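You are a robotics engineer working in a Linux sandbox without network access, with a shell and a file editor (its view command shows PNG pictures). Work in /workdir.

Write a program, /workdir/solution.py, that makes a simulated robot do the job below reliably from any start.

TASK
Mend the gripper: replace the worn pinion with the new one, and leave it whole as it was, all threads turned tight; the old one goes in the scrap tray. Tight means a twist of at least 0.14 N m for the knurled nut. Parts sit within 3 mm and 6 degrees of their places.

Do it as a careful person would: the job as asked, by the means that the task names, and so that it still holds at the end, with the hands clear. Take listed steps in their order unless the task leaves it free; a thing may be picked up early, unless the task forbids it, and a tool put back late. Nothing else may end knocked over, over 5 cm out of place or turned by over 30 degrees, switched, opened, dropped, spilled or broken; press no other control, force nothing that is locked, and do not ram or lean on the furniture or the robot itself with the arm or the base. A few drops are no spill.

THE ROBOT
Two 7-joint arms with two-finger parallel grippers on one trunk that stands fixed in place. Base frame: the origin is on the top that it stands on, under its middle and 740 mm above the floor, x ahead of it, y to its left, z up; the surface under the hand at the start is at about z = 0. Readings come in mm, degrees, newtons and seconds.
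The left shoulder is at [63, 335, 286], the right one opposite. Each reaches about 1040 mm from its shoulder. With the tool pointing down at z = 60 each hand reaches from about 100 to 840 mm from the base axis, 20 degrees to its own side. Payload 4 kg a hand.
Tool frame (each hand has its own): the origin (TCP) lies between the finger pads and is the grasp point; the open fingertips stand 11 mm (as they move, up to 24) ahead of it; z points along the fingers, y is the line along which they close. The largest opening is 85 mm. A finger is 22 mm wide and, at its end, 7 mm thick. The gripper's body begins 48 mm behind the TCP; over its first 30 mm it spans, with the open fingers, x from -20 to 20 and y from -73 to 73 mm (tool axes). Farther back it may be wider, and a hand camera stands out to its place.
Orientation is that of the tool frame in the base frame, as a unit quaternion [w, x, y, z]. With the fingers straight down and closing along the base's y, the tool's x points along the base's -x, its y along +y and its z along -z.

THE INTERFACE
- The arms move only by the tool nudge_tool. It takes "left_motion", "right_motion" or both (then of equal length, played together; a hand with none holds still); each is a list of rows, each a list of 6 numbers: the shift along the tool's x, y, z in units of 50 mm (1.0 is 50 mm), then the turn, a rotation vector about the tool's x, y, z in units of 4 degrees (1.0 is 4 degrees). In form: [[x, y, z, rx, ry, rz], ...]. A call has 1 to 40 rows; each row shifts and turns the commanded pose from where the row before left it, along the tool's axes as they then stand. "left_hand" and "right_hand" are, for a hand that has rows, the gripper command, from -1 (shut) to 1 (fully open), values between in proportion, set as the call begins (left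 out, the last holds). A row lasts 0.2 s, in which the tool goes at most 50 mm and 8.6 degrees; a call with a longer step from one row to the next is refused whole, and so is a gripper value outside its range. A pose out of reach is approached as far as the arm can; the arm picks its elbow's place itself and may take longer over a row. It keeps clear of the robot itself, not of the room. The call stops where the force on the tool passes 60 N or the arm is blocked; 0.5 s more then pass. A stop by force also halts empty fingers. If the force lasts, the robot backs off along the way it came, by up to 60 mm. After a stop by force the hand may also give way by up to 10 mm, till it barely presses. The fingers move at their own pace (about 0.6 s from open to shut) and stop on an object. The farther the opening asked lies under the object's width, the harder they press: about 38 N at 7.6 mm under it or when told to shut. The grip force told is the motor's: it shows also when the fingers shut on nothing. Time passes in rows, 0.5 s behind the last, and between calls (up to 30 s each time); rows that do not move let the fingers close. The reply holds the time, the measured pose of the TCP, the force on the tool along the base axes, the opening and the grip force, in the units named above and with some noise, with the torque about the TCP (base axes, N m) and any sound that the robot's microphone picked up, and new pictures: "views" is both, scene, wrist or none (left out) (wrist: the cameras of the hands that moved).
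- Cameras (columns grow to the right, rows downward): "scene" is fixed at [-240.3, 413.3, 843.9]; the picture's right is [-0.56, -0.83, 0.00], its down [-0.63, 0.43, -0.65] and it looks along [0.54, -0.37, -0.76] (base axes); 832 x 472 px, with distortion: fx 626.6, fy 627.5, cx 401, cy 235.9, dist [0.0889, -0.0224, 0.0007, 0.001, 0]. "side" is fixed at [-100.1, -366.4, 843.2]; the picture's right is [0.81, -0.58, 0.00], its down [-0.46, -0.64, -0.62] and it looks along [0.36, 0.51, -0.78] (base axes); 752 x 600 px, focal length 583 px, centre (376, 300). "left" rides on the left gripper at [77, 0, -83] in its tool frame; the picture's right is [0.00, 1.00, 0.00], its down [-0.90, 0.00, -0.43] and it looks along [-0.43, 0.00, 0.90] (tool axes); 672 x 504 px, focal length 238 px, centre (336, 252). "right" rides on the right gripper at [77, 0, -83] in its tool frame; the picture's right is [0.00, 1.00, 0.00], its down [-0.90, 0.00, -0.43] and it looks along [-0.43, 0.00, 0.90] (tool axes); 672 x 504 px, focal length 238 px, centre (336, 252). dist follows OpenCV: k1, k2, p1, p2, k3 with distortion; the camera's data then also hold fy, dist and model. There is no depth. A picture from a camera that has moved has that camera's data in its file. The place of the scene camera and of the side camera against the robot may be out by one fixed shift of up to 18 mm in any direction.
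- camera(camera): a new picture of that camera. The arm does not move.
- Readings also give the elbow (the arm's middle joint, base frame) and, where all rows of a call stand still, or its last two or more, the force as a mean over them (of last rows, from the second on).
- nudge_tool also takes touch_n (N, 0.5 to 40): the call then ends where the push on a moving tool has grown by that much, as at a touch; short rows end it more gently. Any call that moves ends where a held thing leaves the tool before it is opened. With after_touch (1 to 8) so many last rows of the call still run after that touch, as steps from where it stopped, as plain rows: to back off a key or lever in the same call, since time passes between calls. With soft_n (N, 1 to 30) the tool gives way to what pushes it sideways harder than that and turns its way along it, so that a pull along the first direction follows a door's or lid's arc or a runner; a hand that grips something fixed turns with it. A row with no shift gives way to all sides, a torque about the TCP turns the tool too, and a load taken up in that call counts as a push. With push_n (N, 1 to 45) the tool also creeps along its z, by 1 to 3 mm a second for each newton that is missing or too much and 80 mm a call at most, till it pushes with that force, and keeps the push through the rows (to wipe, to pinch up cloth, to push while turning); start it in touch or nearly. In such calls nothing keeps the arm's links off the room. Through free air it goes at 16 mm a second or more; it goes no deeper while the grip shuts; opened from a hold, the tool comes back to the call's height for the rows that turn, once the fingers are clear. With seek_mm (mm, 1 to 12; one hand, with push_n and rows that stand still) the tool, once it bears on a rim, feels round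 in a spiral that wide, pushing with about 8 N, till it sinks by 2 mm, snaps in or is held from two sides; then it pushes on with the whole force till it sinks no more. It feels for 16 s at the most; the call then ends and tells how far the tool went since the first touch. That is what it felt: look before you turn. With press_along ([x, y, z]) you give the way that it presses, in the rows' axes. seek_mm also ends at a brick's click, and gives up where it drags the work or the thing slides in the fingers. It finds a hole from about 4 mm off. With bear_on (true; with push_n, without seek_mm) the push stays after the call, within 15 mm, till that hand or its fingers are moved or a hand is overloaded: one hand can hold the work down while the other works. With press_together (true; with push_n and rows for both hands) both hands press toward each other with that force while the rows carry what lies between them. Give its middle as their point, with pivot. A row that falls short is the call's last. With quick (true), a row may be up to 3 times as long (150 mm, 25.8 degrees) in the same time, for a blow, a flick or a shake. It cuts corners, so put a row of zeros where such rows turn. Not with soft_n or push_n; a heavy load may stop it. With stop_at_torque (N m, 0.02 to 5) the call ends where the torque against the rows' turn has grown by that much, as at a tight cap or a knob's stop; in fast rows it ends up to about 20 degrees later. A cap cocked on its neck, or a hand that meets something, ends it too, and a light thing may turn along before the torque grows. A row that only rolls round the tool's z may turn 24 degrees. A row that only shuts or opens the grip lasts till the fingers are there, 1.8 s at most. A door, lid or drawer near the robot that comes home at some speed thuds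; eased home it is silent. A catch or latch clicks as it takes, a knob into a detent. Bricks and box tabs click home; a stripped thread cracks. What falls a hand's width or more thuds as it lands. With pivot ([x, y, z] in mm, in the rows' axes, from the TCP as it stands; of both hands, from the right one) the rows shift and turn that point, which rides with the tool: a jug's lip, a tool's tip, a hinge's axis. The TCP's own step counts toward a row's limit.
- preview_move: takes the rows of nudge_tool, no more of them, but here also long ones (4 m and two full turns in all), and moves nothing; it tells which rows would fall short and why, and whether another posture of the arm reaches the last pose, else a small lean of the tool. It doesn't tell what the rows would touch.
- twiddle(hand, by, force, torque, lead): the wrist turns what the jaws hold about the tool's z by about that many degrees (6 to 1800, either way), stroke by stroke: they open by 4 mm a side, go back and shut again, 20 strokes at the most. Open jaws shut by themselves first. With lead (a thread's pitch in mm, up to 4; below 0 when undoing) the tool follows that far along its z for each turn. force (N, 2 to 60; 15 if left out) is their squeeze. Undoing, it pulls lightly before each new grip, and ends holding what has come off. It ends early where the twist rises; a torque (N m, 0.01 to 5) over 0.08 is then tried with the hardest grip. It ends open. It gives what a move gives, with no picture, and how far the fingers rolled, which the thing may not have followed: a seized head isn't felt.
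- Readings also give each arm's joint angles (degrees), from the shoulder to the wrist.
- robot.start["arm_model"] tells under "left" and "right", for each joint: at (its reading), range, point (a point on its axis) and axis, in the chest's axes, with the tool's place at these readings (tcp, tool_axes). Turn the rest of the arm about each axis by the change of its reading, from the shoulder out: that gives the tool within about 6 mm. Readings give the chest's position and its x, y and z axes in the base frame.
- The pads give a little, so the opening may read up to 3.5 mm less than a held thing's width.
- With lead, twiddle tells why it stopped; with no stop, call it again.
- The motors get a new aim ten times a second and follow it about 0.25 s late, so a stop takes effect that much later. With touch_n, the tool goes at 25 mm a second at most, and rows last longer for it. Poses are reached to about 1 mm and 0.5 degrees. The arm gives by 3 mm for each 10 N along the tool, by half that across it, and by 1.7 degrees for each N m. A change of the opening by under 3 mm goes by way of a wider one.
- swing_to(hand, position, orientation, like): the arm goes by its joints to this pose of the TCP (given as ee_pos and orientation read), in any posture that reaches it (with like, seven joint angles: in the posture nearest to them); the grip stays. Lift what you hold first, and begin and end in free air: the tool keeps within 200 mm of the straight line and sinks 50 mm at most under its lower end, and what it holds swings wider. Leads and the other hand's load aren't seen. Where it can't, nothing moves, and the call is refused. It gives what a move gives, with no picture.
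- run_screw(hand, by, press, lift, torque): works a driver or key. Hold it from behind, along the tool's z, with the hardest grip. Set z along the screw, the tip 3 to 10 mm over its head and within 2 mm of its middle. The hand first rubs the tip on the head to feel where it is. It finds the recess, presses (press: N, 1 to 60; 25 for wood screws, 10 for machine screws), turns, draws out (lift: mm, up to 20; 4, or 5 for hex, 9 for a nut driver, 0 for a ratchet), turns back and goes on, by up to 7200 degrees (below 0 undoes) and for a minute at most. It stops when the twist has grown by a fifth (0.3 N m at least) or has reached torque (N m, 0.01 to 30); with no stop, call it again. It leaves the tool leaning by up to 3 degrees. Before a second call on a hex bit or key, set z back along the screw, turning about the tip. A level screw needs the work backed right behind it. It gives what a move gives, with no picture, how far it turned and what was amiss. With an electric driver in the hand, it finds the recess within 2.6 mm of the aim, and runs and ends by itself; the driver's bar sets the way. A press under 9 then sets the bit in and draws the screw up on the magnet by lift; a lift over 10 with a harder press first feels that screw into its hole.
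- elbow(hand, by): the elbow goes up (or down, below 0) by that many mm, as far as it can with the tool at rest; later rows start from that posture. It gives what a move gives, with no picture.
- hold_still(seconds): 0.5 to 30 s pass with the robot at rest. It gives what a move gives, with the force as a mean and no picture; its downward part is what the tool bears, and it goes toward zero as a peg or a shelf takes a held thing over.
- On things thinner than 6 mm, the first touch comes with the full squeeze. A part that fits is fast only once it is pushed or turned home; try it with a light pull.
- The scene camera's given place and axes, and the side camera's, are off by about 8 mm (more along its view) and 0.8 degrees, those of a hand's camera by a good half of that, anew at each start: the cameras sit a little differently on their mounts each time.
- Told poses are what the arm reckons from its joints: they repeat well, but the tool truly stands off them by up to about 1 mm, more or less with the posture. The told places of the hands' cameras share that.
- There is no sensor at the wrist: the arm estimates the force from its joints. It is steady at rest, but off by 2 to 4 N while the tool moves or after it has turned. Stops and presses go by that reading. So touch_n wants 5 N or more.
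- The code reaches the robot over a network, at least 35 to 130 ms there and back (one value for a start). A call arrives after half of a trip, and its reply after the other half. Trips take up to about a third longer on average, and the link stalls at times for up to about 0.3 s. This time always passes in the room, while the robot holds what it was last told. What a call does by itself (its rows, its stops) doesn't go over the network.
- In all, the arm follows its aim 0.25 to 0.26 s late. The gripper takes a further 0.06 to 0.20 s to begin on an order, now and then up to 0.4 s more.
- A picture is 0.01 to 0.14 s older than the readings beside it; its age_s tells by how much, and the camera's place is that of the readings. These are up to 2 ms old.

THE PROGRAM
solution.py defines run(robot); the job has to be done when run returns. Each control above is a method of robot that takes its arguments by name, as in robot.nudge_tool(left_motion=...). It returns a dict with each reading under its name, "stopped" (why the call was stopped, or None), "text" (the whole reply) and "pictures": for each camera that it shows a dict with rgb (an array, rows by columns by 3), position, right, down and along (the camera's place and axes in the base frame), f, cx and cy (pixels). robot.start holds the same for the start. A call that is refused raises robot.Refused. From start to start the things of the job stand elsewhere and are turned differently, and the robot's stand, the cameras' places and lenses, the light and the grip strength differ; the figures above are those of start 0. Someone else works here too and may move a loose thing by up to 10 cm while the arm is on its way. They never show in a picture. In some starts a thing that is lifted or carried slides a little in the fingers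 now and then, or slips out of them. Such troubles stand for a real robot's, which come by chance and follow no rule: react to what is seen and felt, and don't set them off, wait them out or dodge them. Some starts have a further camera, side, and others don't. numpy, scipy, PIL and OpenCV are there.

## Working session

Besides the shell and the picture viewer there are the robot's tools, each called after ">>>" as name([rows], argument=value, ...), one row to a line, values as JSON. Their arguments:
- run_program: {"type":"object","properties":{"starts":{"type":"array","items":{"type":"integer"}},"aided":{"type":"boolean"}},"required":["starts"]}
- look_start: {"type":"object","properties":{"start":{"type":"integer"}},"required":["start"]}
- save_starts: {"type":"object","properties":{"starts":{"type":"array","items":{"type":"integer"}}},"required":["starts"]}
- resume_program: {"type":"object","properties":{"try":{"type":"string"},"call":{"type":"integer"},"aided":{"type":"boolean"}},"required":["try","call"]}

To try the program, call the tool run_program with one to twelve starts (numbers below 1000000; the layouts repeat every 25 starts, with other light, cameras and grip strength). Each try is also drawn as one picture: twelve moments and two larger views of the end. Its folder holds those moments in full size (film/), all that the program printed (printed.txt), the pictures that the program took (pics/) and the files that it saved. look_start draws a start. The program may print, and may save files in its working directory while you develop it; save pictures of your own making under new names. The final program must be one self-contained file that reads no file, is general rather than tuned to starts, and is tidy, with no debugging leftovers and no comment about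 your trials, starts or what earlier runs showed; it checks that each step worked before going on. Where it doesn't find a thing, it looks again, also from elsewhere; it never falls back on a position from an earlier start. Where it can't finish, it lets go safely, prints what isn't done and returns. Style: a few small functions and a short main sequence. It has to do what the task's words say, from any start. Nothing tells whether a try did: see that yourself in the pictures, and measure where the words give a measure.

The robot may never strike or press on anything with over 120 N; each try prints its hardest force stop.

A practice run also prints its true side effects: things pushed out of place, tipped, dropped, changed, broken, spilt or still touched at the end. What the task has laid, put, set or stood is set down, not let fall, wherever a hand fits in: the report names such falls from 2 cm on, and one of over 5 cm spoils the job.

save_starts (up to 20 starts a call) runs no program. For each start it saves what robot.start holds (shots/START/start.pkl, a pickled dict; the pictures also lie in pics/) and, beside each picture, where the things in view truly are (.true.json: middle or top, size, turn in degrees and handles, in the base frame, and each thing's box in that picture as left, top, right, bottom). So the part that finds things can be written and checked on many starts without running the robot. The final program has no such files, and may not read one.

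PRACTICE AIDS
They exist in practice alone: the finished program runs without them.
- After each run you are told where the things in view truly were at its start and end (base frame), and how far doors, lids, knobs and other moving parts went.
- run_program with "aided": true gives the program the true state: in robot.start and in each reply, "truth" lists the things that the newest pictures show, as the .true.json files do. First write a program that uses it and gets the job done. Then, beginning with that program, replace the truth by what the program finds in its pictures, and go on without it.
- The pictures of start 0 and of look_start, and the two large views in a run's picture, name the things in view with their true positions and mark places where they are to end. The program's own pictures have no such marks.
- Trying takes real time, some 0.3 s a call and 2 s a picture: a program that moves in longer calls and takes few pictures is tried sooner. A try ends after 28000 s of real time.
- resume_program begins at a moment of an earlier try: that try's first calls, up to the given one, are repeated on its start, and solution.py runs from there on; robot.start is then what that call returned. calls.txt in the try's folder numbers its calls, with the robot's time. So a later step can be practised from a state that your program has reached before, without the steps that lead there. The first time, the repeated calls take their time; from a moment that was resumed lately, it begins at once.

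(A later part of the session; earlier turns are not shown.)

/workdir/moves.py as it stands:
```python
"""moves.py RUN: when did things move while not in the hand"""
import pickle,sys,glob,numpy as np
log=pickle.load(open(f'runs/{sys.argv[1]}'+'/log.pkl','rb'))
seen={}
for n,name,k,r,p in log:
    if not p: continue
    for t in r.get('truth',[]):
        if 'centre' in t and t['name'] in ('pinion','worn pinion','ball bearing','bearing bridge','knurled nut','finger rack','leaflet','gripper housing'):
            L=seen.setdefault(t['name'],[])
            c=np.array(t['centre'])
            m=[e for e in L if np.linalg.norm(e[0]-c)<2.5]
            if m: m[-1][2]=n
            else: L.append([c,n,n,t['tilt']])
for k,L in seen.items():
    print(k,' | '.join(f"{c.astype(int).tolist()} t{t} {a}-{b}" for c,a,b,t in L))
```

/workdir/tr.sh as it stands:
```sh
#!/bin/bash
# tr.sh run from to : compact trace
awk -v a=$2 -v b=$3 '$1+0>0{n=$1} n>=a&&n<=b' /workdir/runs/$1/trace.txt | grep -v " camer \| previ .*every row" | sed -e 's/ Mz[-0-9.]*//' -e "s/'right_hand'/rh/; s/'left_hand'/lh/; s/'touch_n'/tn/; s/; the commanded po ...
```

View /workdir/v/m.png

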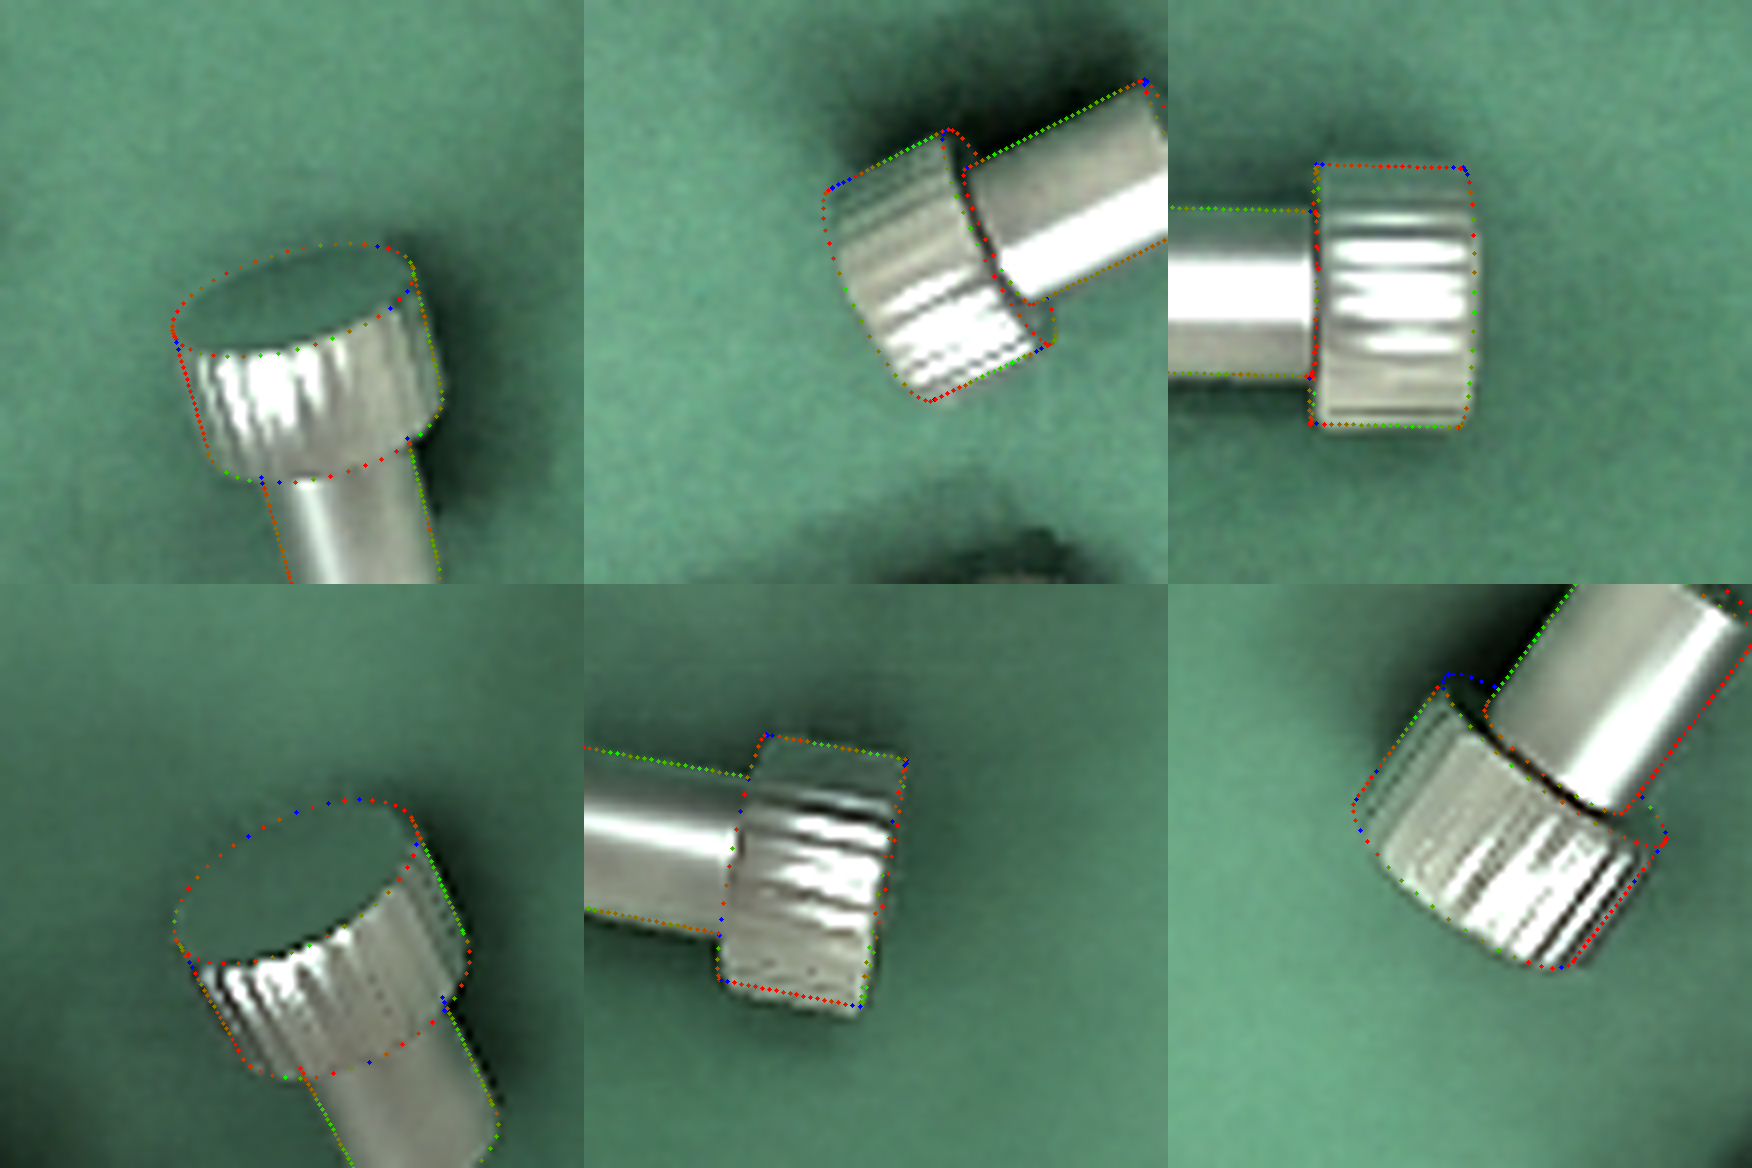

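```bash
cd /workdir && for s in 6 1; do echo == $s; grep -B3 "MISHAP" runs/018_start$s/trace.txt | grep -v "^--\|upright\|blob" | sed -e 's/ Mz[-0-9.]*//; s/nudge //' | cut -c1-200; done; grep -c "# guess" runs/018_start[16]/trace.txt; grep -c previ runs/018_start[16]/trace.txt
```

```text
== 6
312 r2  t566.2 [273.8,170.2,34.3] [-179.7,59.7,0.0] F[0.5,-0.8,2.6] g21.6/43.0 J[100,63,6,93,68,60,-152] <knurled nut rel[2.1,0.3,14.1] tilt90>
313 r12 {'touch_n': 5} t567.4 [273.6,170.3,33.7] [-179.2,59.5,0.4] F[1.0,0.3,1.8] g21.6/43.2 J[100,63,6,93,68,60,-151] STOP stopped in row 3 (right hand): the force on the tool changed by as much as w
   # set_down first nut [288.0, 170.0, 0.0] 18.0
   # MISHAP first nut something is in the way
1203 previ r11  right hand would fall short: row 1,2,3,4,5,6,7,8,9,10,11 (row 1: the arm would meet the robot's body; short by 0.0 mm and 14.0 degrees; anot
1204 previ r14  every row is in reach
1205 r29 {'right_hand': 0.65} t1442.4 [40.8,4.8,151.0] [149.6,0.1,-0.1] F[0.0,0.8,-1.1] g70.1/0.1 J[149,39,84,122,-44,62,-72]
   # MISHAP first nut the right hand did not get where it was sent
1272 r2  t1648.8 [266.0,50.1,161.8] [-90.4,9.7,0.2] F[-0.2,-0.7,-0.8] g36.0/0.0 J[72,22,19,111,-19,41,48]
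1273 r7 {'touch_n': 8} t1650.8 [265.7,50.0,135.5] [-90.4,9.7,0.2] F[-0.4,0.6,1.1] g36.0/0.1 J[70,24,17,113,-20,37,50]
1274 r1 {'right_hand': -0.69} t1652.0 [265.8,50.0,135.6] [-90.4,9.7,0.2] F[-0.5,0.2,1.0] g13.1/0.1 J[70,24,17,113,-20,37,50]
   # MISHAP first nut the fingers did not close on it
1544 previ r22  every row is in reach
1545 r40  t2112.6 [292.1,-388.4,332.3] [-178.2,3.6,-0.2] F[0.2,0.3,-0.7] g70.4/0.1 J[7,-13,17,113,3,76,11]
1546 r6  t2114.4 [329.7,-461.3,364.1] [153.8,0.1,-0.1] F[-1.2,0.8,-1.1] g70.4/0.0 J[-1,-3,24,98,1,84,-1]
   # MISHAP first nut the hands cannot get at it
1552 previ r21  right hand would fall short: row 19,20,21 (row 19: the arm would meet the robot's body; short by 15.0 mm and 3.0 degrees; another posture of the arm
1553 previ r24  every row is in reach
1554 r25 {'right_hand': 0.65} t2123.2 [-7.9,45.3,154.8] [-75.5,-0.3,0.1] F[1.2,0.2,-0.8] g70.4/0.0 J[74,26,-35,111,19,50,-15]
   # MISHAP first nut the right hand did not get where it was sent
   # locate first nut [-2.54, -24.76, 30.0] [15.88, -31.27, 17.19] -126.05 172.91 0.31 TRUE [167.0, 171.0, 15.0] yaw -123.0 tilt 0
1960 previ r14  every row is in reach
1961 r27  t2325.1 [329.8,-459.4,358.0] [154.2,-0.4,-0.4] F[-0.9,-0.3,0.0] g70.4/0.0 J[30,-5,53,100,3,83,-4]
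   # MISHAP first nut the hands cannot get at it
== 1
1008 previ r14  right hand would fall short: row 14 (row 14: the arm would meet the robot's body; short by 30.0 mm and 4.0 degrees; no clear posture reaches the last 
1009 previ r3  every row is in reach
1010 r7 {'right_hand': 0.65} t1411.3 [27.1,70.3,153.3] [0.2,30.1,-0.1] F[6.2,2.2,-1.5] g70.7/0.1 J[40,40,-50,107,-1,49,97]
   # MISHAP second nut the right hand did not get where it was sent
1220 previ r17  every row is in reach
1221 r35 {'right_hand': 0.65} t1820.6 [118.0,70.8,141.0] [15.4,0.0,-0.3] F[7.2,2.1,0.5] g70.7/0.1 J[70,26,-16,108,9,47,105]
   # MISHAP second nut the right hand did not get where it was sent
2577 previ r22  every row is in reach
2578 r40 {'right_hand': 0.65} t2477.2 [103.2,8.6,148.8] [-6.8,-0.2,0.0] F[6.3,2.8,1.1] g70.7/0.1 J[56,21,-34,118,17,45,72]
2579 r6 {'right_hand': 0.65} t2478.4 [76.9,1.5,148.5] [11.1,-0.1,-0.2] F[7.3,3.5,2.4] g70.7/0.1 J[56,22,-40,120,20,45,83]
   # MISHAP second nut the right hand did not get where it was sent
   # guess second nut [159.1, 87.61, 21.0] 242.26
2950 previ r9  every row is in reach
2951 r20 {'right_hand': 0.65} t3180.9 [164.1,88.7,124.5] [-105.1,-0.1,-0.2] F[-0.7,0.2,-0.8] g70.7/0.1 J[87,30,16,105,-11,47,10]
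   # MISHAP second nut the right hand did not get where it was sent
3370 previ r15  right hand would fall short: row 1,2,3,4,5,6,7,8,9,10,11,12,13,14,15 (row 1: the arm would meet the other arm; short by 1.0 mm and 12.0 
3371 previ r16  every row is in reach
3372 r33 {'right_hand': 0.65} t4065.2 [165.8,274.6,68.9] [149.5,0.1,-0.1] F[0.2,0.3,1.6] g70.7/0.1 J[95,57,34,67,-30,65,-92]
   # MISHAP second nut the right hand did not get where it was sent
runs/018_start1/trace.txt:142
runs/018_start6/trace.txt:45
runs/018_start1/trace.txt:3027
runs/018_start6/trace.txt:1357
```

```bash
cd /workdir && J=1 W=190 ./tr.sh 018_start6 304 332 | sed -e 's/STOP stopped in/STOP/; s/(right hand): the force.*asked//'; grep -h "# set_down\|# slide_on" runs/01[78]_start*/trace.txt | awk '{print $2, $3, $4, $NF}' | sed 's/\[[^ ]*//' | awk '{k=$1" "$2; a[k]=a[k]" "$NF} END{for(k in a) print k,a[k]}' | sort
```

```text
305 r23 {rh: -0.15} t549.9 [334.0,76.8,53.6] [-75.1,-30.1,-0.3] F[0.0,-1.0,-0.9] g36.0/0.1 J[66,58,-2,70,20,78,29]
306 r2  t550.9 [334.6,76.0,53.9] [-74.8,-29.8,0.2] F[0.4,-0.7,-0.5] g36.0/0.0 J[66,57,-2,71,20,77,29]
307 r7 {tn: 8} t552.9 [334.5,75.9,26.9] [-74.7,-29.9,0.2] F[-0.7,0.5,-1.2] g36.0/0.1 J[66,60,-2,71,20,75,28]
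308 r1 {rh: -0.69} t554.6 [334.6,75.8,27.9] [-74.8,-29.8,0.2] F[-0.5,0.8,-1.2] g21.6/42.9 J[66,59,-2,71,20,75,28] <knurled nut rel[1.8,1.0,13.8] tilt180>
309 r5 {tn: 15} t556.2 [335.4,76.6,48.2] [-74.8,-29.8,0.2] F[0.9,-1.2,0.2] g21.6/42.4 J[66,58,-2,71,20,77,29] <knurled nut rel[1.5,0.0,14.3] tilt180>
311 r31  t565.2 [273.8,169.8,34.4] [-179.9,59.9,-0.1] F[0.1,0.0,2.3] g21.6/43.0 J[100,63,6,93,67,61,-152] <knurled nut rel[1.9,-0.2,14.1] tilt90>
312 r2  t566.2 [273.8,170.2,34.3] [-179.7,59.7,0.0] F[0.5,-0.8,2.6] g21.6/43.0 J[100,63,6,93,68,60,-152] <knurled nut rel[2.1,0.3,14.1] tilt90>
313 r12 {tn: 5} t567.4 [273.6,170.3,33.7] [-179.2,59.5,0.4] F[1.0,0.3,1.8] g21.6/43.2 J[100,63,6,93,68,60,-151] STOP row 3 (right hand): the force on the tool changed by as much a
   # set_down first nut [288.0, 170.0, 0.0] 18.0
   # MISHAP first nut something is in the way
315 r8  t570.5 [209.1,198.3,33.2] [-165.2,60.3,-0.2] F[1.1,1.6,-0.9] g21.6/42.4 J[99,62,-6,99,84,66,-159] <knurled nut rel[1.6,-0.5,13.4] tilt90>
316 r2  t571.5 [209.7,199.3,33.6] [-164.6,59.9,0.5] F[0.3,1.5,-1.7] g21.6/43.4 J[99,62,-6,99,84,66,-158] <knurled nut rel[1.6,-0.4,13.9] tilt90>
317 r12 {tn: 5} t573.5 [210.9,199.0,26.6] [-164.6,59.9,0.5] F[0.5,0.4,1.9] g21.6/43.0 J[99,63,-6,99,84,66,-159] STOP row 7 (right hand): the force on the tool changed by as much a
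   # set_down first nut [224.0, 202.0, 0.0] 10.9
318 previ r8  right hand would fall short: row 4,5,6,7,8 (row 4: the arm would meet the other arm; short by 23.0 mm and 13.0 degrees; another posture of the arm
319 previ r23  right hand would fall short: row 19,20,21,22,23 (row 19: the arm would meet the other arm; short by 5.0 mm and 10.0 degrees; another posture of th
320 previ r23  right hand would fall short: row 19,20,21,22,23 (row 19: the arm would meet the other arm; short by 8.0 mm and 5.0 degrees; another posture of the
322 r16  t579.1 [286.0,225.4,33.2] [-90.0,59.7,0.0] F[2.2,0.2,2.0] g21.6/42.8 J[12,85,-61,119,175,36,-96] <knurled nut rel[0.5,0.0,13.1] tilt90>
323 elbow r0 {'by': 172.24} t580.0 [285.8,225.4,33.2] [-90.0,59.5,0.0] F[2.4,0.3,2.2] g21.6/42.4 J[12,85,-61,119,175,36,-96] <knurled nut rel[0.5,-0.8,13.1] tilt90>
324 r2  t581.0 [285.7,225.5,34.1] [-90.1,60.4,-0.1] F[2.3,0.8,2.2] g21.6/42.7 J[11,86,-62,119,175,36,-95] <knurled nut rel[0.9,-0.7,13.9] tilt90>
325 r12 {tn: 5} t583.4 [286.9,225.7,21.9] [-90.1,60.3,-0.1] F[-0.2,-1.8,0.1] g21.6/42.7 J[8,94,-68,118,167,38,-79] STOP row 9 (right hand): the force on the tool changed by as muc
   # set_down first nut [286.0, 240.0, 0.0] 6.2
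326 r1 {rh: -0.26} t584.4 [285.7,225.8,21.5] [-90.1,60.3,-0.1] F[-0.6,-0.7,-0.5] g32.0/0.1 J[8,94,-68,118,167,38,-79]
327 r5  t586.0 [285.8,225.4,67.2] [-90.0,60.3,0.0] F[-0.1,-0.7,0.0] g32.0/0.1 J[8,90,-73,120,159,39,-76]
   # seen_at first nut [286.0, 240.0, 30.0] [2.14, -0.23, 0.0] 0.15 TRUE [286.0, 239.0, 11.0] yaw 180.0 tilt 90
329 r10  t589.1 [285.9,224.2,350.7] [-90.1,60.3,-0.1] F[0.1,-0.9,-0.6] g32.0/0.1 J[8,27,-61,110,112,-8,-79]
330 swing r0 {'position': [329.9,-460.1,360.0]} t596.4 [329.9,-460.2,360.2] [154.3,-0.0,-0.1] F[-2.2,-2.6,-0.6] g32.0/0.0 J[-31,-2,-5,98,0,83,1]
332 r40 {rh: 0.65} t605.1 [288.0,205.7,98.0] [-110.0,-0.1,0.1] F[-1.0,-1.4,-0.3] g70.1/0.1 J[50,53,-36,72,31,64,-18]
set_down bearing  0.1 0.3 0.1 -0.2 -0.1 0.0 -0.1 0.0 -0.1 -0.1 0.3
set_down bridge  0.3 1.4 0.2 0.1 -0.1 0.2 0.3 0.1 -0.2 0.4 0.7
set_down first  0.3 -0.1 -0.1 0.4 0.4 0.3 0.1 0.6 0.3 0.6 -0.1 18.0 10.9 6.2 -0.15 0.62
set_down new  0.0 1.23 5.1 -0.3 0.43 0.4 0.1
set_down second  0.1 0.5 0.6 0.0 -0.2 0.1 0.3 0.7 0.2 -0.1 -0.1
set_down worn  -0.93 -0.39 -0.93 -0.91 -0.18 -0.62 -0.07 -0.21 -1.0 -0.19 -1.17
slide_on bearing  -0.1 0.0 0.1 0.3 0.2 -0.1 -0.3 -3.0 -3.0 -3.0 -0.2
slide_on bridge  0.0 0.1 -0.3 -0.1 4.3 -0.3 -0.2 -0.2 3.6 -0.2 -0.2
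slide_on first  0.3 0.1 -0.6 0.3 0.2 0.5 0.3 0.0 0.5 0.3
slide_on new  0.0 -0.2 -0.2 0.1 -0.2 -0.2 -0.1 -0.2 -3.0 0.1 -0.3
slide_on second  0.4 -3.0 -3.0 0.2 0.4 0.4 0.4
```

```bash
cd /workdir && grep -B12 -A22 "MISHAP" runs/018_start14/trace.txt | grep -v "camer\|every row" | sed -e 's/ Mz[-0-9.]*//; s/nudge //; s/ J\[[^]]*\]//' | cut -c1-190; python moves.py 018_start14 | grep ^pinion; python moves.py 018_start16 | grep ^pinion
```

```text
198 r9 {'right_hand': 0.65} t362.2 [71.2,127.7,78.3] [150.0,-0.1,-0.1] F[-0.2,-1.0,-0.5] g70.4/0.0
   # upright new pinion [71.5, 128.22, 22.25] 0.0 0.57
   # locate new pinion [71.28, 128.18, 22.0] [71.5, 128.22, 22.25] 9.88 0.0 0.57 TRUE [72.0, 129.0, 11.0] yaw -49.0 tilt 0
201 r18 {'right_hand': -0.29} t367.0 [71.3,128.1,63.3] [-84.4,-0.1,-0.1] F[-0.6,-1.7,1.5] g30.4/0.1
202 r2  t368.0 [71.3,128.1,62.5] [-85.1,-0.1,-0.1] F[0.8,-2.5,0.8] g30.4/0.1
203 r7 {'touch_n': 8} t370.0 [71.8,128.3,35.8] [-84.9,-0.1,-0.1] F[-1.0,-0.1,-1.9] g30.4/0.0
204 r1 {'right_hand': -0.84} t371.2 [71.6,127.9,35.6] [-85.1,0.4,-0.4] F[-0.7,-0.9,-0.4] g15.6/31.7 <pinion rel[0.9,0.7,24.6] tilt0>
205 r5 {'touch_n': 15} t372.7 [71.4,128.4,56.0] [-85.1,0.4,-0.4] F[0.2,1.7,0.1] g7.2/0.1
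   # MISHAP new pinion it is no longer in the fingers
206 r1 {'right_hand': -0.39} t373.8 [71.4,128.4,55.9] [-85.1,0.4,-0.4] F[-0.6,1.4,-0.4] g26.0/0.0
207 r4  t375.1 [71.8,128.3,101.0] [-85.1,0.2,-0.1] F[-1.4,0.5,-1.0] g26.0/0.1
209 r2 {'right_hand': 0.65} t376.9 [71.6,128.2,77.3] [-90.4,0.2,-0.1] F[-0.8,0.7,-0.5] g69.6/0.0
212 r9 {'right_hand': 0.65} t379.8 [71.4,128.5,77.0] [149.7,-0.6,0.0] F[-0.8,2.9,-1.7] g69.6/0.1
   # upright new pinion [73.75, 128.41, 21.83] 0.0 0.57
   # locate new pinion [71.27, 128.82, 22.0] [73.75, 128.41, 21.83] 9.95 0.0 0.57 TRUE [74.0, 129.0, 11.0] yaw -62.0 tilt 0
215 r18 {'right_hand': -0.29} t384.5 [74.2,127.5,62.2] [-88.2,0.0,-0.3] F[-1.1,-0.4,-0.5] g29.6/0.0
216 r2  t385.5 [73.5,128.1,62.1] [-87.7,0.3,0.2] F[0.8,0.1,-0.4] g29.6/0.1
217 r7 {'touch_n': 8} t387.5 [73.0,129.0,35.8] [-87.7,0.3,0.2] F[-1.2,1.6,0.3] g29.6/0.1
218 r1 {'right_hand': -0.84} t388.5 [72.9,128.8,35.7] [-87.7,0.3,0.2] F[-1.3,0.7,1.3] g14.8/27.4 <pinion rel[0.1,0.0,24.7] tilt1>
219 r5 {'touch_n': 15} t390.1 [73.6,129.0,55.6] [-87.7,0.3,0.2] F[-0.5,0.8,-2.1] g14.8/27.7 <pinion rel[-0.2,0.3,24.6] tilt1>
221 r11  t393.0 [187.1,31.5,97.5] [-109.2,0.2,0.1] F[0.2,0.4,-0.6] g14.8/27.5 <pinion rel[0.4,-0.3,24.5] tilt0>
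222 r2  t393.9 [187.0,31.6,97.5] [-109.7,0.2,0.1] F[0.8,0.7,-2.0] g14.8/28.0 <pinion rel[0.3,-0.2,24.5] tilt0>
   # seen_at new pinion [186.9, 31.23, 83.8] [-0.08, -0.2, 0.0] 0.37 TRUE [187.0, 32.0, 73.0] yaw -85.0 tilt 0
   # in_hand True
pinion [72, 129, 11] t0 7-213 | [187, 32, 73] t0 223-223 | [188, 32, 37] t0 227-382
pinion [324, 412, 11] t0 7-45 | [320, 277, 12] t116 59-71 | [212, 198, 14] t90 84-251 | [211, 197, 11] t0 265-272 | [189, 62, 74] t1 282-282 | [190, 62, 37] t0 286-440
```

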